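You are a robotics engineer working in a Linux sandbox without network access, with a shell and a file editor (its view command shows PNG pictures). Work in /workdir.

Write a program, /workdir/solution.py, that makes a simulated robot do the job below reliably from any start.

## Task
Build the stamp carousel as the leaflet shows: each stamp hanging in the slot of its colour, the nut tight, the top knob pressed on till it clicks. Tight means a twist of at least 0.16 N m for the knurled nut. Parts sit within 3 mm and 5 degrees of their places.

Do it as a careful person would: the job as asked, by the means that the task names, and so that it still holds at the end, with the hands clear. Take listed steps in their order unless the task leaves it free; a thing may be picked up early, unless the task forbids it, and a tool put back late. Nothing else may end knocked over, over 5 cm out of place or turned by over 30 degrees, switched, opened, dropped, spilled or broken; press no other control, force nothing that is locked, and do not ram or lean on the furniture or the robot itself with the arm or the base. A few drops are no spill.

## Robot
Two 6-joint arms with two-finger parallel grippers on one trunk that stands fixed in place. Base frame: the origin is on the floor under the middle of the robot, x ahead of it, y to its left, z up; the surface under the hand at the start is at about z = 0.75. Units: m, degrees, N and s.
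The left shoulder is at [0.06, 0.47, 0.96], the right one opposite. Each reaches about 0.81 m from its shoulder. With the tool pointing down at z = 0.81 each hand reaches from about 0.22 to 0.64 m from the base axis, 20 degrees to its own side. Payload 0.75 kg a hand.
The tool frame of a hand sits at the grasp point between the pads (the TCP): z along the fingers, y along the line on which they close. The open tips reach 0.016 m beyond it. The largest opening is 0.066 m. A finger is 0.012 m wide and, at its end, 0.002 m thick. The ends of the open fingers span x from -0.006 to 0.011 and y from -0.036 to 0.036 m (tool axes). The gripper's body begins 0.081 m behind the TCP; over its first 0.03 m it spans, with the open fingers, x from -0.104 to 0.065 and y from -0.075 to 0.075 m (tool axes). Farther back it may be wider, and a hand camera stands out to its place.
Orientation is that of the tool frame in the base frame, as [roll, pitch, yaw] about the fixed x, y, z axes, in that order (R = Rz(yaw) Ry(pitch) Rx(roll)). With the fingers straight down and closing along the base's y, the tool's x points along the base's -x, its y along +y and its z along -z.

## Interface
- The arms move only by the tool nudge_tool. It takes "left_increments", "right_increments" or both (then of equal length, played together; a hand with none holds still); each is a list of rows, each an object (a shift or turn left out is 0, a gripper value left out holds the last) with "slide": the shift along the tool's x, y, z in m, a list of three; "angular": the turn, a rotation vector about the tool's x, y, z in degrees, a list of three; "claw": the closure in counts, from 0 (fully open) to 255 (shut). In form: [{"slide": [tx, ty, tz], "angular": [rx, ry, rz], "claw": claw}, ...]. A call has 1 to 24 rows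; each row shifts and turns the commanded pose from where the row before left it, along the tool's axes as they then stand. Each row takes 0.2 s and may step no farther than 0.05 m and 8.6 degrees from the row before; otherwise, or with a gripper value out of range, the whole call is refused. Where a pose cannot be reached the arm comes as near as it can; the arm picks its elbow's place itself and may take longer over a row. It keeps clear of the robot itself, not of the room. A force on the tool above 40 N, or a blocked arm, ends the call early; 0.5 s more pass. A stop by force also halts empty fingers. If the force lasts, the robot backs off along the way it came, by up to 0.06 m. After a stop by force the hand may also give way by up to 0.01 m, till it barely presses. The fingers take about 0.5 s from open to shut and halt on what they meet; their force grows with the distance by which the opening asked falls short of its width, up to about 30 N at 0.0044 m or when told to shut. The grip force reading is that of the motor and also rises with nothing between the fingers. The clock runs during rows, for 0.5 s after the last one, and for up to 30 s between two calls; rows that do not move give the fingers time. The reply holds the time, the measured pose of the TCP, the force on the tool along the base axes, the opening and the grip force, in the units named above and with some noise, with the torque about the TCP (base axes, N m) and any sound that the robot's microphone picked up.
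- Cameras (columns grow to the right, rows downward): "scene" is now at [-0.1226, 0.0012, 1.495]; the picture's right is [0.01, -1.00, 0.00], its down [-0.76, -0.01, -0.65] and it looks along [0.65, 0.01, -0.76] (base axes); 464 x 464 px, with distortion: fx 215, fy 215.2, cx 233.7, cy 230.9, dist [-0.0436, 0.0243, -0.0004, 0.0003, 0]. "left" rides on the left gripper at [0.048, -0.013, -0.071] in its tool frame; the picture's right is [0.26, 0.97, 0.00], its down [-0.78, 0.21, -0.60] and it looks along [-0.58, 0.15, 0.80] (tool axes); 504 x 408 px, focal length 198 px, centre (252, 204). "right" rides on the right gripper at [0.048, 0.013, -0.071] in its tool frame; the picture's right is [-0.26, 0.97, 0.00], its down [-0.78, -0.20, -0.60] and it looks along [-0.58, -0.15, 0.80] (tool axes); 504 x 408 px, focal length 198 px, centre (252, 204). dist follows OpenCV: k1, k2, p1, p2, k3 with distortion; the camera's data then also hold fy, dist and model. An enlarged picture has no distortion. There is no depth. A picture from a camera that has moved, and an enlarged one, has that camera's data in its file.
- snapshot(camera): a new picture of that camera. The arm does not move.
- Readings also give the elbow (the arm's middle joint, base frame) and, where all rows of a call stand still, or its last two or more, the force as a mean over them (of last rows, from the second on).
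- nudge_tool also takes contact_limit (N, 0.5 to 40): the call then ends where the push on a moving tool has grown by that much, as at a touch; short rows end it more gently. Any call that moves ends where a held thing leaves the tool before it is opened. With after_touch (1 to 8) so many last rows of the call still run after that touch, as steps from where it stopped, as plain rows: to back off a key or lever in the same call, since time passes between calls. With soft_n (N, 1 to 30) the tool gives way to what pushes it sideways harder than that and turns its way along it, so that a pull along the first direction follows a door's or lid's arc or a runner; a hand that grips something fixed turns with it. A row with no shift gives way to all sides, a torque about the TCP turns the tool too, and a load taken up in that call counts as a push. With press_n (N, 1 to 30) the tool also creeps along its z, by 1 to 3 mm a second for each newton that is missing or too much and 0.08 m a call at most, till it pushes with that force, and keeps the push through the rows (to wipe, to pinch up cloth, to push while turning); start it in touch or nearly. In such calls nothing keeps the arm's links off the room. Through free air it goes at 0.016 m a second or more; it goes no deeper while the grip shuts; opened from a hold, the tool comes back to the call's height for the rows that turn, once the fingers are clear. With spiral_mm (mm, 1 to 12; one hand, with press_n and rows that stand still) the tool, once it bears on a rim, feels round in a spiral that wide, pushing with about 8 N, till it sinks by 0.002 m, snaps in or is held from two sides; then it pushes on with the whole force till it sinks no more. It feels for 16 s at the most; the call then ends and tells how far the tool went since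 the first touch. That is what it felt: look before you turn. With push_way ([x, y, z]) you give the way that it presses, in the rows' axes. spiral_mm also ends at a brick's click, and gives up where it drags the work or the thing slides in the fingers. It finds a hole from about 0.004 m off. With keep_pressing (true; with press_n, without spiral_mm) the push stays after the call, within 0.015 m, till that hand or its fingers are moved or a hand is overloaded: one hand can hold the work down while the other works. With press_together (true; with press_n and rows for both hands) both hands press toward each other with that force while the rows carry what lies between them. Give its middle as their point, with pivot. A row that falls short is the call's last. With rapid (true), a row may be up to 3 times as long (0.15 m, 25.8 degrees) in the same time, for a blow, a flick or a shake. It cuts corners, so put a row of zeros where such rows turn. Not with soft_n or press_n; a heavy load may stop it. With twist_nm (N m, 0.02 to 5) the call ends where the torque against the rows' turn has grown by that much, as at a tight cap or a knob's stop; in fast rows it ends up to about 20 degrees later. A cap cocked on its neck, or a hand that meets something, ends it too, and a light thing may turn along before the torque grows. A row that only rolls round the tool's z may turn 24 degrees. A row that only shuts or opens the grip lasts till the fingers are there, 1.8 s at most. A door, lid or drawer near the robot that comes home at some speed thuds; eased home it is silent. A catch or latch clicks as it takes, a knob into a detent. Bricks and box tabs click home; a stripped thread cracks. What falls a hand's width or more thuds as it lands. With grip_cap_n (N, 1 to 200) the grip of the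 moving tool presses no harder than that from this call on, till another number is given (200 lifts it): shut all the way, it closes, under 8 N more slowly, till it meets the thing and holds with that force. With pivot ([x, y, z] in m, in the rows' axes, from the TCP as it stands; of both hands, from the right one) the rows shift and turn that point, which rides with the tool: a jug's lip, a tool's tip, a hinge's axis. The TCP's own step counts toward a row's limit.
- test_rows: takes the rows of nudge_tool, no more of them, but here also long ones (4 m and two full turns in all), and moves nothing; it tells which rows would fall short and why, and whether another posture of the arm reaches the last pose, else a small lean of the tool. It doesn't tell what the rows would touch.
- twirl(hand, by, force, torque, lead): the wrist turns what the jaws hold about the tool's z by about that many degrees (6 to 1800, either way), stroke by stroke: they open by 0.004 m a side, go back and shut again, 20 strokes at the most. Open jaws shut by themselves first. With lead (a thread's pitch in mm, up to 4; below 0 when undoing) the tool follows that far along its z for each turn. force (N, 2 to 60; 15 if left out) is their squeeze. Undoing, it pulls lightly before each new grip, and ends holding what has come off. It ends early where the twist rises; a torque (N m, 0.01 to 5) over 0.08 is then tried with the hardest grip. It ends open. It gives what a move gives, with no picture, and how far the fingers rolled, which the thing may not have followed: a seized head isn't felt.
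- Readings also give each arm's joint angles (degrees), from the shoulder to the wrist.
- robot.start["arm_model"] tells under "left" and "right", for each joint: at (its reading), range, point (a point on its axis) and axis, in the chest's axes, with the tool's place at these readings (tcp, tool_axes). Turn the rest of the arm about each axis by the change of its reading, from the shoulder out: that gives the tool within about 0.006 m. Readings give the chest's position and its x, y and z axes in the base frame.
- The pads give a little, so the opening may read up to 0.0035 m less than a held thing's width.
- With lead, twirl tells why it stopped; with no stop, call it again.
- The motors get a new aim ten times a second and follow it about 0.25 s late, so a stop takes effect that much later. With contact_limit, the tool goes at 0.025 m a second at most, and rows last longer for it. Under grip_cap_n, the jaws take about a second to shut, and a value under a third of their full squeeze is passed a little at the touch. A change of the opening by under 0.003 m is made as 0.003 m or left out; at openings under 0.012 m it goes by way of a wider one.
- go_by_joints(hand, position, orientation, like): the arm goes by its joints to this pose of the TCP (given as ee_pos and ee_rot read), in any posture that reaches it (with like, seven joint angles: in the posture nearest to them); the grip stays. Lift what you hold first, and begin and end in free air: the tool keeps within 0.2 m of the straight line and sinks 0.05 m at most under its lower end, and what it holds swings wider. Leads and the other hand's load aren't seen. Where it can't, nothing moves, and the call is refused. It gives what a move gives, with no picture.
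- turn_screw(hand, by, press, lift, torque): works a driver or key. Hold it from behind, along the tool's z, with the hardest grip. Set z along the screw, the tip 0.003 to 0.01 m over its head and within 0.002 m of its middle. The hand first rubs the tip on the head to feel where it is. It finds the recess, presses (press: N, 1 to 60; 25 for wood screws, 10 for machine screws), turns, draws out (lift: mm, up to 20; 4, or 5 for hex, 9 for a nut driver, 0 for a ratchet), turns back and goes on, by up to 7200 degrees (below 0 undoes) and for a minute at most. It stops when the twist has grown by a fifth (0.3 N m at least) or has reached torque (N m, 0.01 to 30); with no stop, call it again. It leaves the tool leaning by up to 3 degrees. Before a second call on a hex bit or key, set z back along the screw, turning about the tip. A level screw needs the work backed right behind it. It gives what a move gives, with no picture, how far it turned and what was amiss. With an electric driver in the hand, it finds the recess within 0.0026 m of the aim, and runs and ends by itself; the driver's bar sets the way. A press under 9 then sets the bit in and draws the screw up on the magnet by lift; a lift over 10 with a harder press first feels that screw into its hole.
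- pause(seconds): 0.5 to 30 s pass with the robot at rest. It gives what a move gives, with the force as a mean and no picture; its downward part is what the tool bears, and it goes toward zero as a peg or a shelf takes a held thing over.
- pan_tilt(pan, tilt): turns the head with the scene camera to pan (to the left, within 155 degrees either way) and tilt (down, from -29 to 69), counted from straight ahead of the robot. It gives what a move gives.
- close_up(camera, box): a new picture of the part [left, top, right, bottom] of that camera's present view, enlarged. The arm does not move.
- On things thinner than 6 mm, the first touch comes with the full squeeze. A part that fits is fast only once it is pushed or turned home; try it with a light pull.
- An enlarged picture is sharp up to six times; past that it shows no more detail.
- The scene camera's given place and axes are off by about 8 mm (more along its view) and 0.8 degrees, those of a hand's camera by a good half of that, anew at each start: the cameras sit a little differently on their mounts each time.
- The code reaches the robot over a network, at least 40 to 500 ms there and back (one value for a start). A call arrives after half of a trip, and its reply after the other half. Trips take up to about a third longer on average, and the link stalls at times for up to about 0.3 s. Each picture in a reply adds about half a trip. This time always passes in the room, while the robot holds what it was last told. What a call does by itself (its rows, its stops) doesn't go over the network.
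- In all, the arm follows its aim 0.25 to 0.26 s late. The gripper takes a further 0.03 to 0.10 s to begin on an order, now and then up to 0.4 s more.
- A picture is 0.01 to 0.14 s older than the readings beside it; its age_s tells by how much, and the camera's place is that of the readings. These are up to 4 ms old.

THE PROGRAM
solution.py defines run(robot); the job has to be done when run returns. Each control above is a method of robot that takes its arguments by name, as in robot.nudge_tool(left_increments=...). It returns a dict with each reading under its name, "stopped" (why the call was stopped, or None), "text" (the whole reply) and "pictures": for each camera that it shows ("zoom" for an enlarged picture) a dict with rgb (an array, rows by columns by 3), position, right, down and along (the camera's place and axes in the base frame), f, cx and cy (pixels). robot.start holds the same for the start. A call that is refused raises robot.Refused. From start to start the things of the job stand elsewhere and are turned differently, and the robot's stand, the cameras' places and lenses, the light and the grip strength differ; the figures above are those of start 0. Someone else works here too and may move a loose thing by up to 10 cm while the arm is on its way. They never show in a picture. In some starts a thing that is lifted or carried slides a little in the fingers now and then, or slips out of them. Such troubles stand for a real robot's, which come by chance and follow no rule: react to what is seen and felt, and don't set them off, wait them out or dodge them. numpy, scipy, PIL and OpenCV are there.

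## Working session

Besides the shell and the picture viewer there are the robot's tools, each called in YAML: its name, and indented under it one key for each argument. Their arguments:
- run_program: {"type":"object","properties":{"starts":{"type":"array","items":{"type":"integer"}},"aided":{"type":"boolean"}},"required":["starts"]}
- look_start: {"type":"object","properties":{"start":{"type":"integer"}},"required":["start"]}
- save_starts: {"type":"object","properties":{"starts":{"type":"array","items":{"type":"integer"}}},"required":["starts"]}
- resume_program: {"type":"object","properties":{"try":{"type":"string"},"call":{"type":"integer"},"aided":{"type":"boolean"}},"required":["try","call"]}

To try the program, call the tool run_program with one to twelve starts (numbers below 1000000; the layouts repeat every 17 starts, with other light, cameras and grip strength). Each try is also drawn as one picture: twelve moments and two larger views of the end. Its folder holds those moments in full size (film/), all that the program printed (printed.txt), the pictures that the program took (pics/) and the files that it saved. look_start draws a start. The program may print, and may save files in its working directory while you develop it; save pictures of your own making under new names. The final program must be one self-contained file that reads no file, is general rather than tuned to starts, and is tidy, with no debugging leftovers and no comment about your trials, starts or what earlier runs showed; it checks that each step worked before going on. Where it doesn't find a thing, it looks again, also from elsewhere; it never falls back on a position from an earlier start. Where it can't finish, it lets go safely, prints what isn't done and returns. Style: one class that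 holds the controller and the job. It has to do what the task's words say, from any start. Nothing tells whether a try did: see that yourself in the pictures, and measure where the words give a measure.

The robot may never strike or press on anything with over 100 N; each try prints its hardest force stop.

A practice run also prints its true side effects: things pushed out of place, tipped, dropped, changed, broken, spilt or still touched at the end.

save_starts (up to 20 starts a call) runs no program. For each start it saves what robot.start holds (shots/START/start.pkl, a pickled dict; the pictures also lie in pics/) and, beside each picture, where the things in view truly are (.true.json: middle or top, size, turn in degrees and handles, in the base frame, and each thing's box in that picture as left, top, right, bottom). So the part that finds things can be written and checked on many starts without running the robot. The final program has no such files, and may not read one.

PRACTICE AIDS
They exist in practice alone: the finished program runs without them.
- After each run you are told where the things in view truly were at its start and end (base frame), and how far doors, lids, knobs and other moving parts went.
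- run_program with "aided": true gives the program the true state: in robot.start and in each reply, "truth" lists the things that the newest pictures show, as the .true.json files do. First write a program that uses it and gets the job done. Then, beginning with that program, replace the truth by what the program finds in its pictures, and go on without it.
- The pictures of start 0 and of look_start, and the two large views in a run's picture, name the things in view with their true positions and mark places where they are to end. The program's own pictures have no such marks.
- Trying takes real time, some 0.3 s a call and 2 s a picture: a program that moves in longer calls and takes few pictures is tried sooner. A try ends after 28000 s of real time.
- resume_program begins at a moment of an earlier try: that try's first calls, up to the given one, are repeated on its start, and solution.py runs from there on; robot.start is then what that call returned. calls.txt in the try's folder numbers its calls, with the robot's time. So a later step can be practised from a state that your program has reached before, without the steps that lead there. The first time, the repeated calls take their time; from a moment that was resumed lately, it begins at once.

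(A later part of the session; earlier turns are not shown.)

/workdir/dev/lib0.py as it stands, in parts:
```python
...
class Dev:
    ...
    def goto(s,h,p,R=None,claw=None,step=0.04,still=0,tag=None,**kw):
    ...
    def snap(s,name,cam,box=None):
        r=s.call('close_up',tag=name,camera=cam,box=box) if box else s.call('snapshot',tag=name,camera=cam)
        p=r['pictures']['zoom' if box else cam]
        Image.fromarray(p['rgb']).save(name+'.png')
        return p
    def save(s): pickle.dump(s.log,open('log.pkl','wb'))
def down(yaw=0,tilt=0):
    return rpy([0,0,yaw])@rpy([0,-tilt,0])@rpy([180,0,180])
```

```bash
cd /workdir; cat runs/$(ls runs | tail -1)/printed.txt | cut -c1-1500
```

```text
/workdir/runs/004_start0 ['.link', 'solution.py', 'printed.txt', 'pics'] True
left err [ 0.3 -2.7 -0.5] [-0.4  0.8 -0.1] [22.5, -6.6, 0.0, 109.3, 0.7, 78.0, 22.2] [11.8, -5.1, 3.9] 2.2
right err [-4.   0.   1.9] [-0.2  0.6  0. ] [31.6, 16.3, 0.0, 95.1, 0.1, 69.2, 31.5] [-11.4, -6.6, -0.5] 3.5
right err [-2.   0.2  2.2] [-0.   0.3  0. ] [31.4, 16.7, 0.0, 94.5, 0.1, 69.2, 31.3] [-11.2, -6.4, -2.1] 4.3
right err [-3.1  0.   1.8] [-0.   0.3  0. ] [31.3, 16.8, 0.0, 94.3, 0.1, 69.1, 31.2] [-11.9, -6.5, -0.8] 5.1
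right err [-2.3 -0.1  1.8] [-0.   0.2  0.1] [31.1, 17.2, 0.0, 93.9, 0.1, 69.1, 30.9] [-13.6, -6.4, -1.9] 6.0
right err [-2.3  0.2  1.9] [ 0.1  0.1 -0. ] [31.0, 17.4, 0.0, 93.4, 0.1, 69.2, 30.8] [-13.1, -6.9, -2.7] 6.9
right err [-3.2  0.3  1.5] [ 0.1  0.1 -0. ] [30.9, 17.7, 0.0, 93.1, 0.1, 69.3, 30.8] [-13.0, -9.0, -2.0] 7.7
right err [-2.5 -0.2  1.5] [0.1 0.  0. ] [30.7, 18.0, 0.0, 92.7, 0.1, 69.4, 30.6] [-12.9, -7.3, -2.6] 8.6
right err [-0.2 -0.2  1.8] [0.1 0.  0. ] [30.7, 18.0, 0.0, 92.6, 0.1, 69.5, 30.6] [-11.9, -6.3, -3.7] 9.4
right err [1.6 0.6 2.3] [0.1 0.  0. ] [30.8, 18.0, 0.0, 92.5, 0.1, 69.5, 30.7] [4.0, 1.5, 2.4] 10.3
right err [2.5 0.4 1.2] [-0.   0.2  0. ] [30.8, 18.0, 0.0, 92.7, 0.1, 69.5, 30.7] [7.6, 4.3, 3.6] 11.1
right err [ 1.6 -0.1 -1.8] [-0.2  0.6  0. ] [31.0, 18.0, 0.0, 93.3, 0.1, 69.3, 30.9] [9.1, 5.2, 1.8] 12.0
right err [ 1.   0.4 -4.3] [-0.4  0.8  0. ] [31.2, 18.0, 0.0, 93.8, 0.1, 69.1, 31.1] [10.5, 6.5, 2.6] 12.8
right err [ 0.7  0.  -6.4] [-0.5  1.1  0. ] [31.3, 18.0, 0.0, 94.3, 0.1, 69.0, 31.2] [13.5, 6.6, 1.6] 13.7
right err [ 0.7 -0.1 -8.3] [-0.7   1.3   0.01] [31.5, 17.9, 0.0, 94.8, 0.1, 68.8, 31.3] [15.1, 7.1, -0.4] 14.5
right err [ 0.6 -0.1 -9.3] [-0.7   1.4   0.01] [31.6, 17.8, 0.0, 95.2, 0.1, 68.6, 31.5] [14.8, 8.3, -0.9] 15.3
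right err [ 1.1  0.1 -8.1] [-0.7   1.3   0.01] [31.8, 17.4, 0.0, 95.5, 0.1, 68.6, 31.7] [14.7, 7.6, -1.0] 16.2
right err [ 0.6  0.4 -8.2] [-0.7   1.3   0.01] [31.9, 17.1, 0.0, 96.1, 0.1, 68.4, 31.9] [14.3, 8.1, -0.2] 17.1
right err [ 0.2 -0.8 -8.4] [-0.7   1.3   0.01] [32.0, 16.6, 0.0, 96.8, 0.1, 68.1, 31.9] [14.1, 8.2, -0.4] 17.9
right err [ 0.4 -0.7 -8.6] [-0.7   1.3   0.01] [32.1, 16.4, 0.0, 97.2, 0.1, 67.9, 32.0] [13.6, 7.9, -0.8] 18.9
right err [-1.7 -0.7 -8.6] [-0.7   1.3   0.01] [32.1, 16.4, 0.0, 97.2, 0.1, 67.9, 32.0] [6.1, 3.6, -3.5] 19.7
right err [-3.6 -0.6 -8.4] [-0.7   1.2   0.01] [32.1, 16.4, 0.0, 97.2, 0.1, 67.9, 32.0] [-1.8, -0.3, -5.7] 20.6
right err [-3.7 -0.5 -7. ] [-0.5  1.   0. ] [32.0, 16.4, 0.0, 96.9, 0.1, 67.9, 31.9] [-6.4, -2.9, -5.0] 21.4
right err [-2.7  0.3 -4.5] [-0.3  0.6  0. ] [31.9, 16.3, 0.0, 96.3, 0.1, 68.0, 31.8] [-9.0, -5.7, -4.0] 22.3
right err [-3.5  0.6 -2.9] [-0.1  0.4  0. ] [31.8, 16.4, 0.0, 96.0, 0.1, 68.1, 31.7] [-10.7, -5.4, -4.0] 23.1
right err [-2.1  1.1  0.8] [ 0.1 -0.   0. ] [31.7, 16.4, 0.0, 95.2, 0.1, 68.4, 31.5] [-12.8, -7.4, -2.5] 24.0
right err [-0.8 -0.5  0.7] [ 0.1 -0.   0. ] [31.6, 16.6, 0.0, 94.9, 0.1, 68.5, 31.5] [-12.5, -8.6, -2.2] 24.9
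right err [-0.9 -0.1  1.6] [ 0.1 -0.   0. ] [31.9, 16.7, 0.0, 94.5, 0.1, 68.7, 31.8] [-11.7, -8.9, -2.6] 25.8
right err [-0.8 -0.9  2.3] [ 0.1 -0.   0. ] [32.0, 16.8, 0.0, 94.3, 0.1, 68.9, 31.9] [-12.4, -8.2, -2.1] 26.6
right err [-0.6 -0.9  2.3] [ 0.1 -0.   0. ] [32.3, 17.0, 0.0, 93.9, 0.1, 69.0, 32.2] [-13.3, -8.3, -2.6] 27.4
right err [-0.7 -1.1  1.7] [ 0.1 -0.   0. ] [32.5, 17.3, 0.0, 93.7, 0.1, 69.0, 32.4] [-12.3, -8.8, -2.6] 28.3
right err [ 0.2 -1.9  1.5] [ 0.1 -0.   0. ] [32.5, 17.6, 0.0, 93.3, 0.1, 69.2, 32.4] [-12.6, -9.1, -2.4] 29.2
right err [0.4 0.2 1.5] [ 0.1 -0.   0. ] [32.5, 17.6, 0.0, 93.2, 0.1, 69.2, 32.4] [-3.3, -0.7, 0.1] 30.1
right err [0.4 1.7 1.4] [ 0.   0.1 -0. ] [32.5, 17.6, 0.0, 93.3, 0.1, 69.2, 32.4] [5.4, 3.8, 3.7] 30.9
right err [ 0.1  1.1 -0.5] [-0.1  0.4  0. ] [32.2, 17.6, 0.0, 93.7, 0.1, 69.2, 32.1] [6.8, 5.0, 3.6] 31.8
right err [ 0.   2.3 -1.1] [-0.1  0.4  0. ] [32.1, 17.6, 0.0, 93.8, 0.1, 69.0, 32.0] [7.7, 5.3, 3.6] 32.7
right err [-0.5  2.2 -2.5] [-0.3  0.6  0. ] [31.9, 17.6, 0.0, 94.1, 0.1, 69.0, 31.8] [9.4, 6.7, 1.7] 33.5
right err [-1.4  2.6 -4.5] [-0.4  0.9  0. ] [31.8, 17.6, 0.0, 94.5, 0.1, 68.9, 31.7] [10.6, 7.8, 1.2] 34.4
right err [-0.9  2.6 -4.7] [-0.5  0.9  0. ] [31.5, 17.6, 0.0, 94.6, 0.1, 68.9, 31.4] [10.5, 7.0, 0.6] 35.2
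right err [ 0.2  2.4 -5.1] [-0.5  0.9  0.1] [31.2, 17.5, 0.0, 94.7, 0.1, 68.9, 31.0] [11.4, 8.5, 0.3] 36.1
right err [-0.4  2.3 -6.4] [-0.6   1.2   0.11] [31.0, 17.5, 0.0, 95.0, 0.1, 68.8, 30.8] [13.0, 7.5, 1.2] 36.9
right err [-0.4  2.6 -7.4] [-0.6   1.3   0.01] [30.8, 17.5, 0.0, 95.2, 0.1, 68.7, 30.6] [12.4, 8.9, 0.1] 37.8
right err [-0.4  1.8 -8.9] [-0.7   1.4   0.01] [30.5, 17.5, 0.0, 95.6, 0.1, 68.5, 30.3] [13.6, 9.0, -1.0] 38.6
right err [ 0.   1.5 -8.5] [-0.7   1.3   0.01] [30.2, 17.3, 0.0, 95.8, 0.1, 68.5, 30.1] [13.9, 8.7, -0.4] 39.5
right err [-0.1 -0.6 -8.5] [-0.7   1.3   0.01] [30.2, 17.2, 0.0, 95.8, 0.1, 68.5, 30.1] [6.7, 4.4, -3.3] 40.3
right err [-0.6 -1.5 -8. ] [-0.7   1.3   0.01] [30.3, 17.2, 0.0, 95.8, 0.1, 68.5, 30.2] [2.7, 1.5, -2.8] 41.2
right err [-1.  -2.3 -7.9] [-0.7   1.3   0.01] [30.5, 17.2, 0.0, 95.8, 0.1, 68.5, 30.4] [3.4, 0.7, -2.7] 42.0
right err [-1.7 -2.8 -7.6] [-0.6   1.2   0.01] [30.7, 17.2, 0.0, 95.8, 0.1, 68.5, 30.6] [-5.1, -4.7, -5.8] 42.9
right err [-1.8 -2.  -6.6] [-0.5  1.   0.1] [31.1, 17.2, 0.0, 95.5, 0.1, 68.5, 30.9] [-6.0, -3.7, -5.8] 43.8
right err [-1.8 -2.  -4.9] [-0.5  0.9  0. ] [31.3, 17.2, 0.0, 95.2, 0.1, 68.6, 31.2] [-5.4, -4.7, -5.0] 44.6
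right err [-1.9 -1.  -5.7] [-0.4  0.9  0. ] [31.4, 17.2, 0.0, 95.0, 0.1, 68.9, 31.3] [-6.1, -4.2, -5.4] 45.5
right err [-1.8 -1.  -6.3] [-0.5  1.   0. ] [31.4, 17.2, 0.0, 94.7, 0.1, 69.3, 31.3] [-5.4, -4.9, -6.5] 46.3
right err [-1.7 -0.7 -7.3] [-0.5  1.   0. ] [31.4, 17.1, 0.0, 94.5, 0.1, 69.5, 31.3] [-5.1, -3.4, -4.7] 47.2
right err [-2.  -1.1 -8.2] [-0.6   1.2   0.01] [31.4, 17.1, 0.0, 94.3, 0.1, 70.0, 31.3] [-5.9, -2.3, -6.2] 48.0
right err [-1.8 -0.9 -9.2] [-0.7   1.2   0.01] [31.4, 17.1, 0.0, 94.1, 0.1, 70.2, 31.3] [-3.9, -2.5, -6.3] 48.9
right err [-1.2 -0.6 -8.9] [-0.7   1.3   0.01] [31.4, 17.1, 0.0, 93.7, 0.1, 70.6, 31.3] [-4.0, -3.4, -6.2] 49.8
right err [-1.1 -0.5 -6.6] [-0.7   1.2   0.01] [31.4, 17.1, 0.0, 93.7, 0.1, 70.7, 31.3] [1.3, 1.8, -2.8] 50.6
right err [-0.5  0.  -4.8] [-0.5  1.   0.1] [31.4, 17.1, 0.0, 93.7, 0.1, 70.4, 31.3] [4.1, 2.8, 0.4] 51.5
right err [ 0.7  0.5 -2.6] [-0.3  0.7  0.1] [31.4, 17.1, 0.0, 93.7, 0.1, 70.1, 31.3] [6.5, 3.5, 1.8] 52.4
right err [ 0.4  0.6 -2.4] [-0.2  0.5  0.1] [31.4, 17.1, 0.0, 94.1, 0.1, 69.5, 31.3] [9.8, 5.9, 2.2] 53.2
right err [ 0.6  0.5 -1. ] [-0.2  0.4  0.1] [31.4, 17.1, 0.0, 94.2, 0.1, 69.2, 31.3] [8.7, 5.4, 3.0] 54.1
right err [1.3 1.1 0.5] [-0.   0.2  0.1] [31.4, 17.0, 0.0, 94.2, 0.1, 69.0, 31.3] [6.4, 3.3, 3.0] 54.9
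right err [1.2 0.9 1.7] [-0.   0.1  0.1] [31.4, 17.0, 0.0, 94.4, 0.1, 68.7, 31.3] [5.9, 3.9, 4.9] 55.8
right err [0.4 0.6 1.8] [-0.   0.2  0.1] [31.4, 17.1, 0.0, 94.8, 0.1, 68.3, 31.3] [6.9, 4.8, 4.6] 56.6
right err [1.2 1.1 2.9] [ 0.1 -0.1  0.1] [31.4, 17.1, 0.0, 95.0, 0.1, 67.8, 31.3] [4.9, 3.2, 3.7] 57.5
right err [1.3 1.2 4.7] [ 0.2 -0.2  0.1] [31.4, 17.1, 0.0, 95.0, 0.1, 67.7, 31.3] [2.6, 1.4, 4.7] 58.3
right err [1.6 1.4 6. ] [ 0.2 -0.2  0.1] [31.4, 17.1, 0.0, 95.2, 0.1, 67.5, 31.3] [4.1, 2.9, 5.5] 59.1
right err [1.9 1.4 5.8] [ 0.2 -0.2  0.1] [31.4, 17.4, 0.0, 95.2, 0.1, 67.2, 31.3] [-1.3, 0.1, 4.9] 60.0
right err [1.8 1.3 3.5] [ 0.2 -0.2  0.1] [31.4, 17.4, 0.0, 95.2, 0.1, 67.2, 31.3] [-0.9, -0.4, 3.2] 60.9
right err [1.5 1.1 1.4] [ 0.1 -0.1  0.1] [31.4, 17.4, 0.0, 95.2, 0.1, 67.3, 31.3] [-1.0, 0.3, 0.4] 61.7
right err [ 0.5  0.9 -0.6] [-0.   0.2  0.1] [31.4, 17.4, 0.0, 95.2, 0.1, 67.6, 31.3] [-3.2, -2.3, -2.3] 62.6
right err [-0.4  0.4 -2.2] [-0.2  0.4  0.1] [31.4, 17.4, 0.0, 95.2, 0.1, 67.9, 31.3] [-4.2, -2.5, -2.9] 63.5
right err [-0.9  0.  -4.1] [-0.3  0.6  0.1] [31.4, 17.4, 0.0, 95.2, 0.1, 68.2, 31.3] [-0.1, -0.6, -3.2] 64.3
right err [-1.6 -0.5 -6. ] [-0.4  0.8  0.1] [31.4, 17.4, 0.0, 95.2, 0.1, 68.4, 31.3] [-4.0, -2.5, -3.6] 65.1
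right err [-1.3 -0.2 -5.2] [-0.4  0.7  0.1] [31.5, 17.3, 0.0, 95.0, 0.1, 68.5, 31.3] [-2.1, -2.1, -3.5] 68.8
clock: 71.2
left_ee_pos: [0.3482, 0.3492, 1.0015]
left_ee_rot: [-179.2, -0.3, -180.0]
left_ft_force: [1.3, -1.2, -0.6]
left_mean force: [1.59, -1.0, -0.34]
left_torque: [0.04, 0.04, -0.04]
left_width: 0.0661
left_finger_force: 0.0
left_joint angles: [22.2, -7.6, 0.0, 109.9, 0.8, 77.7, 22.0]
left_elbow: [0.0778, 0.463, 1.265]
right_ee_pos: [0.4188, -0.25, 0.9151]
right_ee_rot: [-179.7, -0.7, -179.9]
right_ft_force: [1.7, 1.2, -2.0]
right_mean force: [0.83, 0.54, -2.07]
right_torque: [-0.07, -0.05, 0.03]
right_width: 0.0
right_finger_force: 23.8
right_joint angles: [31.5, 17.3, 0.0, 95.0, 0.1, 68.5, 31.3]
right_elbow: [0.1851, -0.3939, 1.229]
right joints allow a turn about the tool's z of: [140.0, -200.0]
chest position: [0.0, -0.0001, 0.9599]
chest axes: [[1.0, 0.0, 0.0], [0.0, 1.0, 0.0], [0.0, 0.0, 1.0]]
head pan, tilt: [0.8, 49.3]
0 0.0661 0.1
50 0.0529 0.1
100 0.04 0.0
150 0.027 0.1
200 0.014 0.2
230 0.0059 0.1
245 0.0018 0.0
[('nudge_tool', 2.4), ('nudge_tool', 1.48), ('nudge_tool', 0.94), ('nudge_tool', 0.92), ('nudge_tool', 1.65), ('nudge_tool', 0.87), ('nudge_tool', 0.9), ('nudge_tool', 1.07), ('nudge_tool', 1.09), ('nudge_tool', 1.06), ('nudge_tool', 1.46), ('nudge_tool', 0.88), ('nudge_tool', 0.86), ('nudge_tool', 1.04), ('nudge_tool', 0.96), ('nudge_tool', 0.94), ('nudge_tool', 1.57), ('nudge_tool', 1.0), ('nudge_tool', 1.03), ('nudge_tool', 1.17), ('nudge_tool', 1.16), ('nudge_tool', 0.73), ('nudge_tool', 1.73), ('nudge_tool', 1.28), ('nudge_tool', 0.93), ('nudge_tool', 1.23), ('nudge_tool', 0.91), ('nudge_tool', 0.82), ('nudge_tool', 1.51), ('nudge_tool', 1.01), ('nudge_tool', 1.03), ('nudge_tool', 1.01), ('nudge_tool', 1.0), ('nudge_tool', 1.1), ('nudge_tool',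 1.41), ('nudge_tool', 0.82), ('nudge_tool', 0.71), ('nudge_tool', 1.17), ('nudge_tool', 1.16), ('nudge_tool', 1.16), ('nudge_tool', 1.65), ('nudge_tool', 1.08), ('nudge_tool', 1.18), ('nudge_tool', 1.16), ('nudge_tool', 1.06), ('nudge_tool', 0.99), ('nudge_tool', 1.53), ('nudge_tool', 1.05), ('nudge_tool', 1.09), ('nudge_tool', 1.06), ('nudge_tool', 0.9), ('nudge_tool', 1.05), ('nudge_tool', 1.69), ('nudge_tool', 0.86), ('nudge_tool', 0.96), ('nudge_tool', 1.0), ('nudge_tool', 1.04), ('nudge_tool', 1.15), ('nudge_tool', 1.46), ('nudge_tool', 1.05), ('nudge_tool', 0.76), ('nudge_tool', 0.87), ('nudge_tool', 0.8), ('nudge_tool', 0.91), ('nudge_tool', 1.38), ('nudge_tool', 0.9), ('nudge_tool', 0.7), ('nudge_tool', 0.86), ('nudge_tool'
```

```bash
cd /workdir; cat > dev/mont.py <<'EOF'
import sys
from PIL import Image, ImageDraw
out=sys.argv[1]; cols=int(sys.argv[2]); sc=float(sys.argv[3]); fs=sys.argv[4:]
ims=[Image.open(f).convert('RGB') for f in fs]
ims=[i.resize((int(i.width*sc),int(i.height*sc)),Image.LANCZOS) for i in ims]
w=max(i.width for i in ims); h=max(i.height for i in ims)
m=Image.new('RGB',(w*cols,h*((len(ims)+cols-1)//cols)))
for k,(i,f) in enumerate(zip(ims,fs)):
    m.paste(i,(w*(k%cols),h*(k//cols))); ImageDraw.Draw(m).text((w*(k%cols)+3,h*(k//cols)+3),f.split('/')[-1],fill=(255,255,0))
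m.save(out)
EOF
R=runs/004_start0; python3 dev/mont.py pics/a.png 3 1 $R/r0.png $R/l0.png $R/r1.png $R/r1z.png $R/s0.png
```

```text
(no output)
```

View /workdir/pics/a.png

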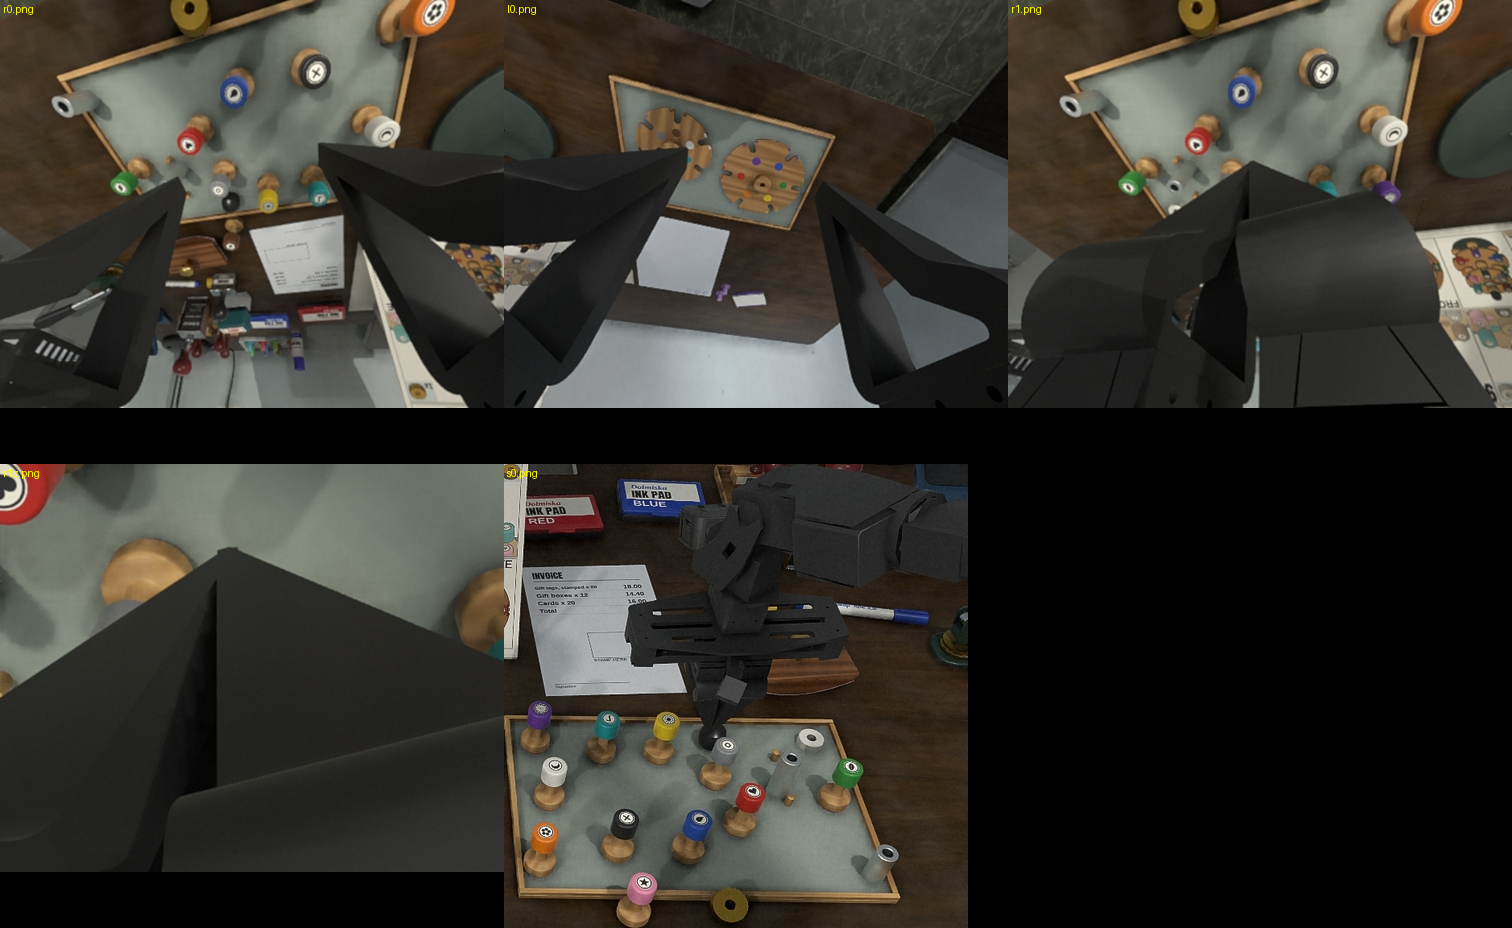

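```bash
cd /workdir; cat > dev/kin.py <<'EOF'
import numpy as np
from scipy.spatial.transform import Rotation as Rot
def rpy(a): return Rot.from_euler('xyz',a,degrees=True).as_matrix()
def rv2m(v): return Rot.from_rotvec(v).as_matrix()
class Kin:
    def __init__(s,m,chest):
        k=[0,1,3,4,5,6]
        s.q0=np.radians(np.array(m['at'])[k]); s.pt=np.array(m['point'])[k]+chest
        s.ax=np.array(m['axis'])[k]; s.ax/=np.linalg.norm(s.ax,axis=1)[:,None]
        s.p=np.array(m['tcp'])+chest
        u,_,vt=np.linalg.svd(np.array(m['tool_axes']).T); s.R=u@vt
        s.rng=np.radians(np.array(m['range'])[k])
    def fk(s,q,jac=False):
        R=np.eye(3);t=np.zeros(3);A=[];P=[]
        for j in range(6):
            A.append(R@s.ax[j]);P.append(R@s.pt[j]+t)
            Rj=rv2m(s.ax[j]*(q[j]-s.q0[j]))
            t=t+R@(s.pt[j]-Rj@s.pt[j]); R=R@Rj
        p=R@s.p+t; Rt=R@s.R
        if not jac: return p,Rt
        A=np.array(A);P=np.array(P)
        return p,Rt,np.vstack([np.cross(A,p-P).T,A.T])
    def ik(s,p,R,q):
        q=np.array(q,float)
        for i in range(30):
            pp,RR,J=s.fk(q,True)
            e=np.r_[p-pp,Rot.from_matrix(R@RR.T).as_rotvec()]
            if np.abs(e).max()<1e-7: break
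            d=np.linalg.solve(J.T@J+1e-7*np.eye(6),J.T@e); q+=d*min(1,0.4/np.abs(d).max())
        return q
def jq(r,h): return np.radians(np.array(r[h+'_joint angles'])[[0,1,3,4,5,6]])
EOF
cat > dev/an1.py <<'EOF'
import pickle,sys; sys.path.insert(0,'dev')
from kin import *
np.set_printoptions(suppress=True,precision=2,linewidth=200)
L=pickle.load(open('runs/004_start0/log.pkl','rb'))
st=L[0][2]; print(st['arm_model'])
K=Kin(st['arm_model']['right'],np.array(st['chest position']))
for l in L[2:78]:
    r=l[2];q=jq(r,'right'); p,R=K.fk(q)
    qm=K.ik(np.array(r['right_ee_pos']),rpy(r['right_ee_rot']),q)
    qc=K.ik(*l[3]['right'],q)
    print((p-r['right_ee_pos'])*1000, np.degrees(qm), np.degrees(qc-qm), r['right_ft_force'],r['right_torque'])
EOF
python3 dev/an1.py
```

```text
{'left': {'at': [55.98, 37.43, 0.0, 42.36, 0.06, 101.2, 55.84], 'range': [[-175.0, 175.0], [-104.0, 70.0], [0.0, 0.0], [2.0, 178.0], [-175.0, 175.0], [-105.0, 126.0], [-175.0, 175.0]], 'point': [[0.06, 0.47, -0.0481], [0.06, 0.47, 0.0], [0.06, 0.47, 0.0], [0.1885, 0.2797, 0.202], [0.2986, 0.1165, 0.2375], [0.3537, 0.035, 0.2552], [0.3526, 0.0364, 0.1505]], 'axis': [[0.0, 0.0, -1.0], [0.8288, 0.5595, 0.0], [0.0, 0.0, 0.0], [0.8288, 0.5595, 0.0], [-0.5507, 0.8157, -0.1773], [0.8289, 0.5594, -0.001], [0.0105, -0.0137, 0.9999]], 'slides': [False, False, False, False, False, False, False], 'tcp': [0.3517, 0.0377, 0.0555], 'tool_axes': [[-1.0, 0.0017, 0.0097], [0.0018, 0.9999, 0.0137], [-0.0097, 0.0137, -0.9999]]}, 'right': {'at': [33.57, 0.99, 0.0, 101.1, 0.14, 78.52, 33.47], 'range': [[-175.0, 175.0], [-104.0, 70.0], [0.0, 0.0], [2.0, 178.0], [-175.0, 175.0], [-105.0, 126.0], [-175.0, 175.0]], 'point': [[0.06, -0.47, -0.048], [0.06, -0.47, 0.0], [0.06, -0.47, 0.0], [0.1139, -0.4342, 0.2989], [0.2769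, -0.3261, 0.2571], [0.3583, -0.272, 0.2361], [0.3573, -0.2724, 0.1314]], 'axis': [[0.0, 0.0, 1.0], [-0.553, 0.8332, 0.0], [0.0, 0.0, 0.0], [-0.553, 0.8332, 0.0], [0.8147, 0.5408, -0.2093], [-0.5526, 0.8335, 0.0024], [-0.0101, -0.0039, -0.9999]], 'slides': [False, False, False, False, False, False, False], 'tcp': [0.3564, -0.2728, 0.0364], 'tool_axes': [[-1.0, -0.0006, 0.0093], [-0.0006, 1.0, -0.0039], [-0.0093, -0.0039, -0.9999]]}}
[ 0.43 -0.51  0.08] [31.65 16.32 95.08  0.18 69.25 31.55] [-0.22  0.35 -0.14 -0.15 -0.82 -0.16] [-11.4, -6.6, -0.5] [-0.12, 0.33, -0.04]
[-0.27 -0.41 -0.24] [31.39 16.7  94.45  0.2  69.15 31.28] [-0.09  0.28  0.03 -0.17 -0.56 -0.03] [-11.2, -6.4, -2.1] [0.04, -0.02, -0.03]
[ 0.37 -0.13  0.39] [31.3  16.84 94.31  0.2  69.14 31.19] [-0.14  0.43 -0.29 -0.17 -0.4  -0.08] [-11.9, -6.5, -0.8] [-0.05, 0.18, -0.04]
[-0.05 -0.32 -0.62] [31.12 17.2  93.77  0.14 69.24 30.93] [-0.1   0.37 -0.2  -0.11 -0.34  0.04] [-13.6, -6.4, -1.9] [0.09, -0.11, -0.04]
[ 0.22 -0.13  0.24] [31.   17.44 93.38  0.18 69.25 30.9 ] [-0.12  0.44 -0.28 -0.15 -0.19 -0.07] [-13.1, -6.9, -2.7] [0.19, -0.25, -0.01]
[ 0.4  -0.32 -0.13] [30.93 17.65 93.16  0.18 69.28 30.83] [-0.19  0.54 -0.52 -0.15 -0.05 -0.14] [-13.0, -9.0, -2.0] [0.15, -0.16, -0.05]
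[-0.17 -0.3  -0.42] [30.71 17.96 92.68  0.12 69.36 30.63] [-0.11  0.53 -0.51 -0.09  0.03 -0.07] [-12.9, -7.3, -2.6] [0.23, -0.29, -0.06]
[-0.31 -0.2  -0.23] [30.69 17.98 92.58  0.12 69.43 30.61] [ 0.05  0.2   0.06 -0.09 -0.21  0.08] [-11.9, -6.3, -3.7] [0.21, -0.31, 0.01]
[-0.04 -0.08 -0.24] [30.8  17.99 92.46  0.12 69.54 30.72] [ 0.08 -0.11  0.64 -0.09 -0.48  0.11] [4.0, 1.5, 2.4] [-0.06, 0.21, 0.02]
[ 0.15 -0.43 -0.12] [30.84 18.02 92.65  0.14 69.55 30.76] [ 0.17 -0.44  0.92 -0.11 -0.65  0.21] [7.6, 4.3, 3.6] [-0.08, 0.16, 0.02]
[ 0.12  0.06 -0.04] [30.97 18.01 93.27  0.18 69.38 30.87] [ 0.19 -0.74  0.75 -0.15 -0.63  0.24] [9.1, 5.2, 1.8] [-0.15, 0.29, 0.0]
[ 0.23 -0.21  0.03] [31.24 18.01 93.8   0.11 69.13 31.16] [ 0.06 -1.03  0.69 -0.08 -0.55  0.09] [10.5, 6.5, 2.6] [-0.15, 0.35, 0.02]
[ 0.12 -0.41 -0.27] [31.32 17.97 94.3   0.18 68.98 31.21] [ 0.12 -1.29  0.64 -0.15 -0.55  0.18] [13.5, 6.6, 1.6] [-0.15, 0.32, 0.0]
[-0.33 -0.08 -0.02] [31.48 17.96 94.7   0.12 68.86 31.39] [ 0.1  -1.59  0.69 -0.09 -0.58  0.14] [15.1, 7.1, -0.4] [-0.16, 0.32, 0.01]
[ 0.18 -0.2  -0.2 ] [31.6  17.78 95.19  0.18 68.63 31.49] [ 0.12 -1.7   0.65 -0.15 -0.51  0.18] [14.8, 8.3, -0.9] [-0.15, 0.31, 0.01]
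[-0.21  0.15  0.1 ] [31.76 17.44 95.47  0.13 68.61 31.66] [ 0.11 -1.65  0.82 -0.1  -0.64  0.15] [14.7, 7.6, -1.0] [-0.06, 0.19, 0.01]
[-0.11 -0.79 -0.47] [31.97 17.1  96.    0.13 68.42 31.87] [ 0.04 -1.61  0.73 -0.1  -0.59  0.09] [14.3, 8.1, -0.2] [-0.18, 0.3, 0.0]
[-0.15 -0.25  0.01] [32.   16.66 96.72  0.13 68.14 31.91] [ 0.15 -1.46  0.45 -0.1  -0.46  0.2 ] [14.1, 8.2, -0.4] [-0.16, 0.29, -0.01]
[ 0.12 -0.47 -0.25] [32.15 16.42 97.12  0.14 67.98 32.05] [ 0.16 -1.52  0.48 -0.11 -0.43  0.21] [13.6, 7.9, -0.8] [-0.16, 0.3, 0.0]
[ 0.22 -0.47 -0.25] [32.15 16.4  97.14  0.14 67.97 32.06] [ 0.   -1.21  0.02 -0.11 -0.28  0.05] [6.1, 3.6, -3.5] [0.04, -0.05, -0.01]
[ 0.12 -0.57 -0.45] [32.18 16.36 97.17  0.08 67.91 32.11] [-0.17 -0.87 -0.44 -0.05 -0.08 -0.15] [-1.8, -0.3, -5.7] [0.07, -0.04, -0.01]
[ 0.01 -0.39 -0.43] [32.03 16.37 96.85  0.14 67.93 31.93] [-0.16 -0.59 -0.57 -0.11  0.04 -0.11] [-6.4, -2.9, -5.0] [0.14, -0.1, -0.01]
[-0.02 -0.19  0.66] [31.92 16.44 96.23  0.1  68.04 31.85] [-0.2  -0.36 -0.4  -0.07  0.08 -0.17] [-9.0, -5.7, -4.0] [0.16, -0.26, -0.05]
[ 0.2  -0.47 -0.23] [31.84 16.36 96.02  0.17 68.06 31.74] [-0.26  0.02 -0.63 -0.14  0.22 -0.21] [-10.7, -5.4, -4.0] [0.19, -0.29, -0.01]
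[ 0.01  0.16 -0.05] [31.67 16.38 95.23  0.12 68.39 31.59] [-0.24  0.3  -0.29 -0.09  0.04 -0.2 ] [-12.8, -7.4, -2.5] [0.24, -0.28, -0.03]
[ 0.06 -0.27  0.04] [31.63 16.61 94.89  0.12 68.49 31.54] [ 0.04  0.25 -0.23 -0.09  0.04  0.07] [-12.5, -8.6, -2.2] [0.19, -0.26, 0.05]
[ 0.18 -0.06  0.35] [31.91 16.76 94.48  0.12 68.75 31.83] [-0.01  0.29 -0.11 -0.09 -0.13  0.02] [-11.7, -8.9, -2.6] [0.2, -0.27, 0.04]
[-0.05 -0.47 -0.11] [32.04 16.84 94.22  0.12 68.93 31.96] [ 0.09  0.39 -0.13 -0.09 -0.21  0.12] [-12.4, -8.2, -2.1] [0.22, -0.25, 0.05]
[-0.02  0.3   0.37] [32.26 17.06 93.89  0.12 69.04 32.17] [ 0.1   0.36 -0.08 -0.09 -0.23  0.13] [-13.3, -8.3, -2.6] [0.2, -0.28, 0.03]
[ 0.02  0.22 -0.28] [32.47 17.25 93.72  0.12 69.02 32.39] [ 0.11  0.36 -0.2  -0.09 -0.11  0.15] [-12.3, -8.8, -2.6] [0.17, -0.28, -0.02]
[ 0.16 -0.31 -0.36] [32.54 17.51 93.36  0.12 69.12 32.46] [ 0.27  0.29 -0.13 -0.09 -0.1   0.3 ] [-12.6, -9.1, -2.4] [0.19, -0.26, -0.04]
[ 0.42 -0.12  0.13] [32.53 17.55 93.3   0.12 69.14 32.45] [ 0.05  0.06  0.22 -0.09 -0.22  0.08] [-3.3, -0.7, 0.1] [0.07, -0.09, -0.02]
[-0.04  0.09 -0.26] [32.49 17.6  93.25  0.09 69.28 32.42] [-0.14 -0.18  0.56 -0.06 -0.46 -0.12] [5.4, 3.8, 3.7] [-0.06, 0.12, -0.06]
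[-0.35 -0.34 -0.31] [32.18 17.62 93.6   0.17 69.21 32.09] [-0.06 -0.39  0.5  -0.14 -0.49 -0.01] [6.8, 5.0, 3.6] [-0.15, 0.28, -0.03]
[ 0.27 -0.09 -0.2 ] [32.1  17.57 93.8   0.17 69.06 32.  ] [-0.2  -0.53  0.58 -0.14 -0.44 -0.15] [7.7, 5.3, 3.6] [-0.21, 0.31, -0.04]
[ 0.19 -0.1  -0.25] [31.93 17.57 94.09  0.1  69.05 31.85] [-0.26 -0.71  0.57 -0.07 -0.52 -0.23] [9.4, 6.7, 1.7] [-0.18, 0.27, -0.04]
[-0.08 -0.09 -0.18] [31.77 17.62 94.43  0.17 68.97 31.67] [-0.34 -0.94  0.5  -0.14 -0.54 -0.28] [10.6, 7.8, 1.2] [-0.2, 0.28, -0.04]
[ 0.12 -0.26 -0.46] [31.55 17.56 94.57  0.08 68.94 31.48] [-0.34 -1.06  0.64 -0.05 -0.61 -0.32] [10.5, 7.0, 0.6] [-0.17, 0.31, -0.01]
[-0.23 -0.19  0.2 ] [31.22 17.55 94.67  0.07 68.86 31.05] [-0.25 -1.24  0.82 -0.04 -0.61 -0.13] [11.4, 8.5, 0.3] [-0.1, 0.23, -0.03]
[ 0.02 -0.01  0.06] [30.99 17.55 94.93  0.14 68.9  30.79] [-0.25 -1.42  0.82 -0.11 -0.74 -0.1 ] [13.0, 7.5, 1.2] [-0.17, 0.3, -0.02]
[0.13 0.05 0.1 ] [30.76 17.53 95.18  0.19 68.76 30.65] [-0.26 -1.57  0.84 -0.16 -0.69 -0.2 ] [12.4, 8.9, 0.1] [-0.17, 0.28, -0.03]
[-0.05  0.2  -0.31] [30.45 17.47 95.58  0.14 68.55 30.35] [-0.19 -1.69  0.71 -0.11 -0.58 -0.14] [13.6, 9.0, -1.0] [-0.14, 0.31, -0.03]
[-0.16  0.14 -0.2 ] [30.18 17.25 95.84  0.08 68.43 30.11] [-0.16 -1.64  0.71 -0.05 -0.55 -0.13] [13.9, 8.7, -0.4] [-0.17, 0.29, 0.02]
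[0.01 0.28 0.53] [30.18 17.22 95.87  0.08 68.42 30.1 ] [ 0.09 -1.44  0.41 -0.05 -0.45  0.11] [6.7, 4.4, -3.3] [-0.04, 0.06, -0.01]
[ 0.15 -0.19  0.03] [30.34 17.21 95.79  0.09 68.52 30.26] [ 0.16 -1.25  0.23 -0.06 -0.45  0.19] [2.7, 1.5, -2.8] [-0.03, 0.18, 0.04]
[-0.19 -0.14 -0.07] [30.51 17.25 95.71  0.09 68.56 30.43] [ 0.23 -1.11  0.04 -0.06 -0.4   0.26] [3.4, 0.7, -2.7] [-0.02, 0.09, 0.05]
[-0.23 -0.39 -0.37] [30.71 17.17 95.77  0.13 68.44 30.62] [ 0.26 -0.86 -0.28 -0.1  -0.2   0.3 ] [-5.1, -4.7, -5.8] [0.07, -0.13, 0.04]
[-0.21  0.16  0.05] [31.06 17.19 95.52  0.12 68.45 30.87] [ 0.15 -0.7  -0.31 -0.09 -0.11  0.29] [-6.0, -3.7, -5.8] [0.16, -0.29, 0.02]
[ 0.14  0.09 -0.21] [31.31 17.2  95.16  0.07 68.71 31.24] [ 0.12 -0.52 -0.22 -0.04 -0.28  0.14] [-5.4, -4.7, -5.0] [0.18, -0.3, 0.01]
[-0.1  -0.26 -0.44] [31.39 17.16 94.97  0.17 68.89 31.29] [ 0.04 -0.62 -0.24 -0.14 -0.12  0.1 ] [-6.1, -4.2, -5.4] [0.16, -0.3, -0.01]
[ 0.01 -0.14 -0.37] [31.4  17.16 94.69  0.13 69.31 31.31] [ 0.03 -0.76 -0.15 -0.1  -0.2   0.07] [-5.4, -4.9, -6.5] [0.2, -0.26, 0.04]
[ 0.3  -0.2   0.33] [31.43 17.13 94.52  0.13 69.5  31.34] [ 0.01 -0.86 -0.2  -0.1  -0.05  0.05] [-5.1, -3.4, -4.7] [0.18, -0.31, 0.02]
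[ 0.04 -0.14  0.23] [31.4  17.11 94.33  0.15 69.94 31.3 ] [ 0.04 -0.97 -0.22 -0.12 -0.15  0.09] [-5.9, -2.3, -6.2] [0.18, -0.28, 0.02]
[ 0.16 -0.14  0.2 ] [31.45 17.12 94.11  0.06 70.2  31.38] [-0.01 -1.12 -0.21 -0.03 -0.07  0.01] [-3.9, -2.5, -6.3] [0.22, -0.28, -0.02]
[ 0.2  -0.05 -0.14] [31.41 17.14 93.62  0.11 70.76 31.33] [ 0.02 -1.26  0.07 -0.08 -0.29  0.06] [-4.0, -3.4, -6.2] [0.22, -0.3, 0.0]
[-0.2  -0.33 -0.43] [31.44 17.09 93.63  0.06 70.72 31.38] [-0.01 -1.08  0.27 -0.03 -0.58  0.01] [1.3, 1.8, -2.8] [-0.1, 0.26, 0.01]
[ 0.1  -0.29 -0.26] [31.43 17.07 93.69  0.13 70.39 31.24] [ 0.01 -0.93  0.42 -0.1  -0.6   0.15] [4.1, 2.8, 0.4] [-0.14, 0.3, 0.03]
[-0.21 -0.24 -0.47] [31.39 17.06 93.66  0.14 70.07 31.21] [ 0.04 -0.79  0.66 -0.11 -0.62  0.18] [6.5, 3.5, 1.8] [-0.16, 0.32, 0.01]
[ 0.04 -0.37 -0.64] [31.44 17.01 94.11  0.12 69.46 31.25] [ 0.   -0.6   0.42 -0.1  -0.35  0.14] [9.8, 5.9, 2.2] [-0.15, 0.28, 0.01]
[ 0.28 -0.01 -0.53] [31.43 17.02 94.22  0.07 69.25 31.27] [ 0.   -0.48  0.52 -0.04 -0.48  0.12] [8.7, 5.4, 3.0] [-0.15, 0.31, 0.02]
[ 0.23 -0.21  0.7 ] [31.42 17.04 94.28  0.14 68.89 31.23] [ 0.01 -0.37  0.66 -0.11 -0.46  0.15] [6.4, 3.3, 3.0] [-0.15, 0.32, 0.0]
[ 0.3  -0.03  0.52] [31.43 17.01 94.49  0.09 68.63 31.26] [ 0.01 -0.2   0.65 -0.06 -0.54  0.13] [5.9, 3.9, 4.9] [-0.16, 0.3, 0.01]
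[ 0.38 -0.17 -0.26] [31.43 17.05 94.83  0.14 68.34 31.24] [ 0.01 -0.09  0.51 -0.11 -0.59  0.15] [6.9, 4.8, 4.6] [-0.19, 0.27, 0.03]
[ 0.14 -0.33 -0.33] [31.46 17.09 94.95  0.07 67.87 31.3 ] [-0.03  0.01  0.58 -0.04 -0.45  0.09] [4.9, 3.2, 3.7] [-0.19, 0.3, 0.03]
[ 0.34 -0.25 -0.13] [31.45 17.04 95.06  0.1  67.67 31.28] [-0.02  0.2   0.66 -0.07 -0.59  0.11] [2.6, 1.4, 4.7] [-0.16, 0.3, 0.02]
[-0.3  -0.65 -0.4 ] [31.45 17.16 95.03  0.1  67.58 31.28] [-0.02  0.24  0.88 -0.07 -0.84  0.11] [4.1, 2.9, 5.5] [-0.15, 0.33, 0.01]
[ 0.09 -0.23 -0.42] [31.43 17.36 95.18  0.1  67.23 31.26] [ 0.    0.19  0.92 -0.07 -0.83  0.13] [-1.3, 0.1, 4.9] [-0.16, 0.29, -0.03]
[ 0.19 -0.13 -0.12] [31.43 17.36 95.24  0.1  67.17 31.25] [ 0.01  0.04  0.67 -0.07 -0.43  0.14] [-0.9, -0.4, 3.2] [-0.11, 0.16, 0.02]
[ 0.2  -0.11 -0.02] [31.44 17.38 95.22  0.07 67.3  31.28] [-0.01 -0.14  0.5  -0.04 -0.22  0.11] [-1.0, 0.3, 0.4] [0.16, -0.25, -0.02]
[ 0.3  -0.46 -0.02] [31.46 17.4  95.19  0.14 67.62 31.26] [-0.02 -0.3   0.34 -0.11 -0.21  0.12] [-3.2, -2.3, -2.3] [0.19, -0.29, 0.02]
[ 0.31 -0.5  -0.41] [31.49 17.36 95.17  0.07 67.95 31.33] [-0.06 -0.41  0.16 -0.04 -0.2   0.06] [-4.2, -2.5, -2.9] [0.2, -0.28, 0.01]
[-0.08 -0.65 -0.5 ] [31.47 17.38 95.12  0.09 68.21 31.3 ] [-0.04 -0.57  0.01 -0.06 -0.12  0.09] [-0.1, -0.6, -3.2] [0.17, -0.27, -0.01]
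[ 0.02 -0.51 -0.59] [31.46 17.36 95.14  0.11 68.44 31.28] [-0.02 -0.68 -0.2  -0.08 -0.01  0.11] [-4.0, -2.5, -3.6] [0.19, -0.27, 0.02]
[0.04 0.25 0.31] [31.49 17.32 95.03  0.05 68.5  31.33] [-0.06 -0.65 -0.09 -0.02 -0.07  0.05] [-2.1, -2.1, -3.5] [0.18, -0.24, 0.0]Traceback (most recent call last):
  File "/workdir/dev/an1.py", line 8, in <module>
    r=l[2];q=jq(r,'right'); p,R=K.fk(q)
             ~~^^^^^^^^^^^
  File "/workdir/dev/kin.py", line 31, in jq
    def jq(r,h): return np.radians(np.array(r[h+'_joint angles'])[[0,1,3,4,5,6]])
                                            ~^^^^^^^^^^^^^^^^^^^
KeyError: 'right_joint angles'
```

```bash
cd /workdir; cat dev/lib0.py > solution.py; cat >> solution.py <<'EOF'
def proj(p,X):
    d=np.array(X)-p['position']
    return np.array([p['cx']+p['f']*d@p['right']/(d@p['along']),p['cy']+p['f']*d@p['down']/(d@p['along'])])
def run(robot):
    d=Dev(robot)
    def zoom(name,cam,pic,X,size):
        c=proj(pic,X); s=max(42,pic['f']*size/np.linalg.norm(np.array(X)-pic['position'])/2)
        H,W=pic['rgb'].shape[:2]
        c[0]=np.clip(c[0],s,W-s); c[1]=np.clip(c[1],s*H/W,H-s*H/W)
        d.snap(name,cam,[int(c[0]-s),int(c[1]-s*H/W),int(c[0]+s),int(c[1]+s*H/W)])
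    # left looks at the right gripper from the side
    d.goto('right',[0.36,-0.15,0.95],down())
    d.goto('left',[0.33,0.17,1.02],down(-90,50))
    p=d.snap('g0','left'); zoom('g0z','left',p,[0.36,-0.15,1.02],0.3)
    d.goto('right',[0.36,-0.15,0.95],down(90))
    p=d.snap('g1','left'); zoom('g1z','left',p,[0.36,-0.15,1.02],0.3)
    d.goto('right',[0.36,-0.15,0.95],down(0))
    d.goto('left',[0.36,0.35,0.95],down(0,0))
    p=d.snap('d0','left')
    d.goto('left',[0.45,0.395,0.86],down(0,-20))
    p=d.snap('d1','left'); zoom('d1z','left',p,[0.472,0.395,0.76],0.2)
    d.goto('left',[0.43,0.24,0.86],down(0,-20))
    p=d.snap('d2','left'); zoom('d2z','left',p,[0.454,0.24,0.76],0.16)
    d.goto('left',[0.33,0.395,0.86],down(0,40))
    d.goto('left',[0.34,0.395,0.80],down(0,40))
    p=d.snap('d3','left'); zoom('d3z','left',p,[0.43,0.395,0.76],0.1)
    d.goto('left',[0.33,0.395,0.95],down(0,0))
    d.goto('right',[0.26,-0.21,0.9],down(0,45))
    d.goto('right',[0.28,-0.21,0.81],down(0,45))
    p=d.snap('s0','right'); zoom('s0z','right',p,[0.334,-0.207,0.776],0.09)
    d.goto('right',[0.28,-0.30,0.81],down(0,45))
    d.goto('right',[0.29,-0.30,0.785],down(0,45))
    p=d.snap('s1','right'); zoom('s1z','right',p,[0.334,-0.30,0.76],0.06)
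    d.goto('right',[0.28,-0.30,0.81],down(0,45))
    d.goto('right',[0.33,-0.43,0.81],down(0,45))
    p=d.snap('s2','right'); zoom('s2z','right',p,[0.375,-0.424,0.773],0.07)
    d.goto('right',[0.33,-0.43,0.9],down(0,0))
    d.goto('right',[0.48,-0.33,0.85],down(0,0))
    p=d.snap('s3','right'); zoom('s3z','right',p,[0.50,-0.38,0.76],0.07);zoom('s3y','right',p,[0.50,-0.30,0.76],0.07)
    d.goto('right',[0.40,-0.2,0.95],down(0,0))
    d.goto('right',[0.44,-0.01,0.95],down(0,45))
    p=d.snap('p0','right'); zoom('p0z','right',p,[0.494,-0.01,0.91],0.06)
    d.goto('right',[0.40,-0.01,0.83],down(0,45))
    p=d.snap('p1','right'); zoom('p1z','right',p,[0.494,-0.01,0.76],0.15)
    d.save()
EOF

```

```text
(no output)
```

run_program:
  starts: [0]

```text
start 0: the program ran to its end; ended at 45 s after 45 calls; force stops 0; side effects: none; picture: runs/005_start0/film.png
truly, at the start (base frame, m): carousel foot middle [0.494, -0.01, 0.839], turned -68.0 degrees; short sleeve middle [0.375, -0.424, 0.773], turned 49.0 degrees; large slotted disc middle [0.472, 0.395, 0.764], turned -88.0 degrees; knob stamp middle [0.428, -0.317, 0.781], turned -70.0 degrees; knob stamp middle [0.381, -0.13, 0.781], turned -174.0 degrees; knob stamp middle [0.513, -0.257, 0.781], turned -16.0 degrees; knob stamp middle [0.458, -0.412, 0.781], turned 74.0 degrees; knob stamp middle [0.397, -0.264, 0.781], turned -150.0 degrees; knob stamp middle [0.525, -0.138, 0.781], turned 23.0 degrees; long sleeve middle [0.469, -0.362, 0.78], turned 140.0 degrees; small slotted disc middle [0.454, 0.24, 0.764], turned -2.0 degrees; knob stamp middle [0.334, -0.207, 0.776], turned -102.0 degrees; knob stamp middle [0.513, -0.201, 0.781], turned -53.0 degrees; knob stamp middle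 [0.455, -0.145, 0.781], turned -16.0 degrees; knob stamp middle [0.579, -0.322, 0.776], turned 66.0 degrees; knob stamp middle [0.482, -0.306, 0.781], turned 147.0 degrees
truly, at the end (base frame, m): carousel foot middle [0.494, -0.01, 0.839], turned -68.0 degrees; large slotted disc middle [0.472, 0.395, 0.764], turned -88.0 degrees; knob stamp middle [0.428, -0.317, 0.781], turned -70.0 degrees; knob stamp middle [0.381, -0.13, 0.781], turned -174.0 degrees; knob stamp middle [0.513, -0.257, 0.781], turned -16.0 degrees; knob stamp middle [0.458, -0.412, 0.781], turned 74.0 degrees; knob stamp middle [0.397, -0.264, 0.781], turned -150.0 degrees; knob stamp middle [0.525, -0.138, 0.781], turned 23.0 degrees; long sleeve middle [0.469, -0.362, 0.78], turned 140.0 degrees; small slotted disc middle [0.454, 0.24, 0.764], turned -2.0 degrees; knob stamp middle [0.513, -0.201, 0.781], turned -53.0 degrees; knob stamp middle [0.455, -0.145, 0.781], turned -16.0 degrees; knob stamp middle [0.579, -0.322, 0.776], turned 66.0 degrees; knob stamp middle [0.482, -0.306, 0.781], turned 147.0 degrees; knob stamp middle [0.397, -0.201, 0.781], turned 95.0 degrees; thrust collar middle [0.531, -0.41, 0.759], turned 167.0 degrees
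```

```bash
cd /workdir; R=runs/005_start0; python3 dev/mont.py pics/a.png 3 1 $R/g0.png $R/g0z.png $R/g1z.png $R/d1.png $R/d1z.png $R/d2z.png $R/d3.png $R/d3z.png $R/s0.png; python3 dev/mont.py pics/b.png 3 1 $R/s0z.png $R/s1z.png $R/s2z.png $R/s3.png $R/s3z.png $R/s3y.png $R/p0.png $R/p0z.png $R/p1z.png
```

```text
(no output)
```

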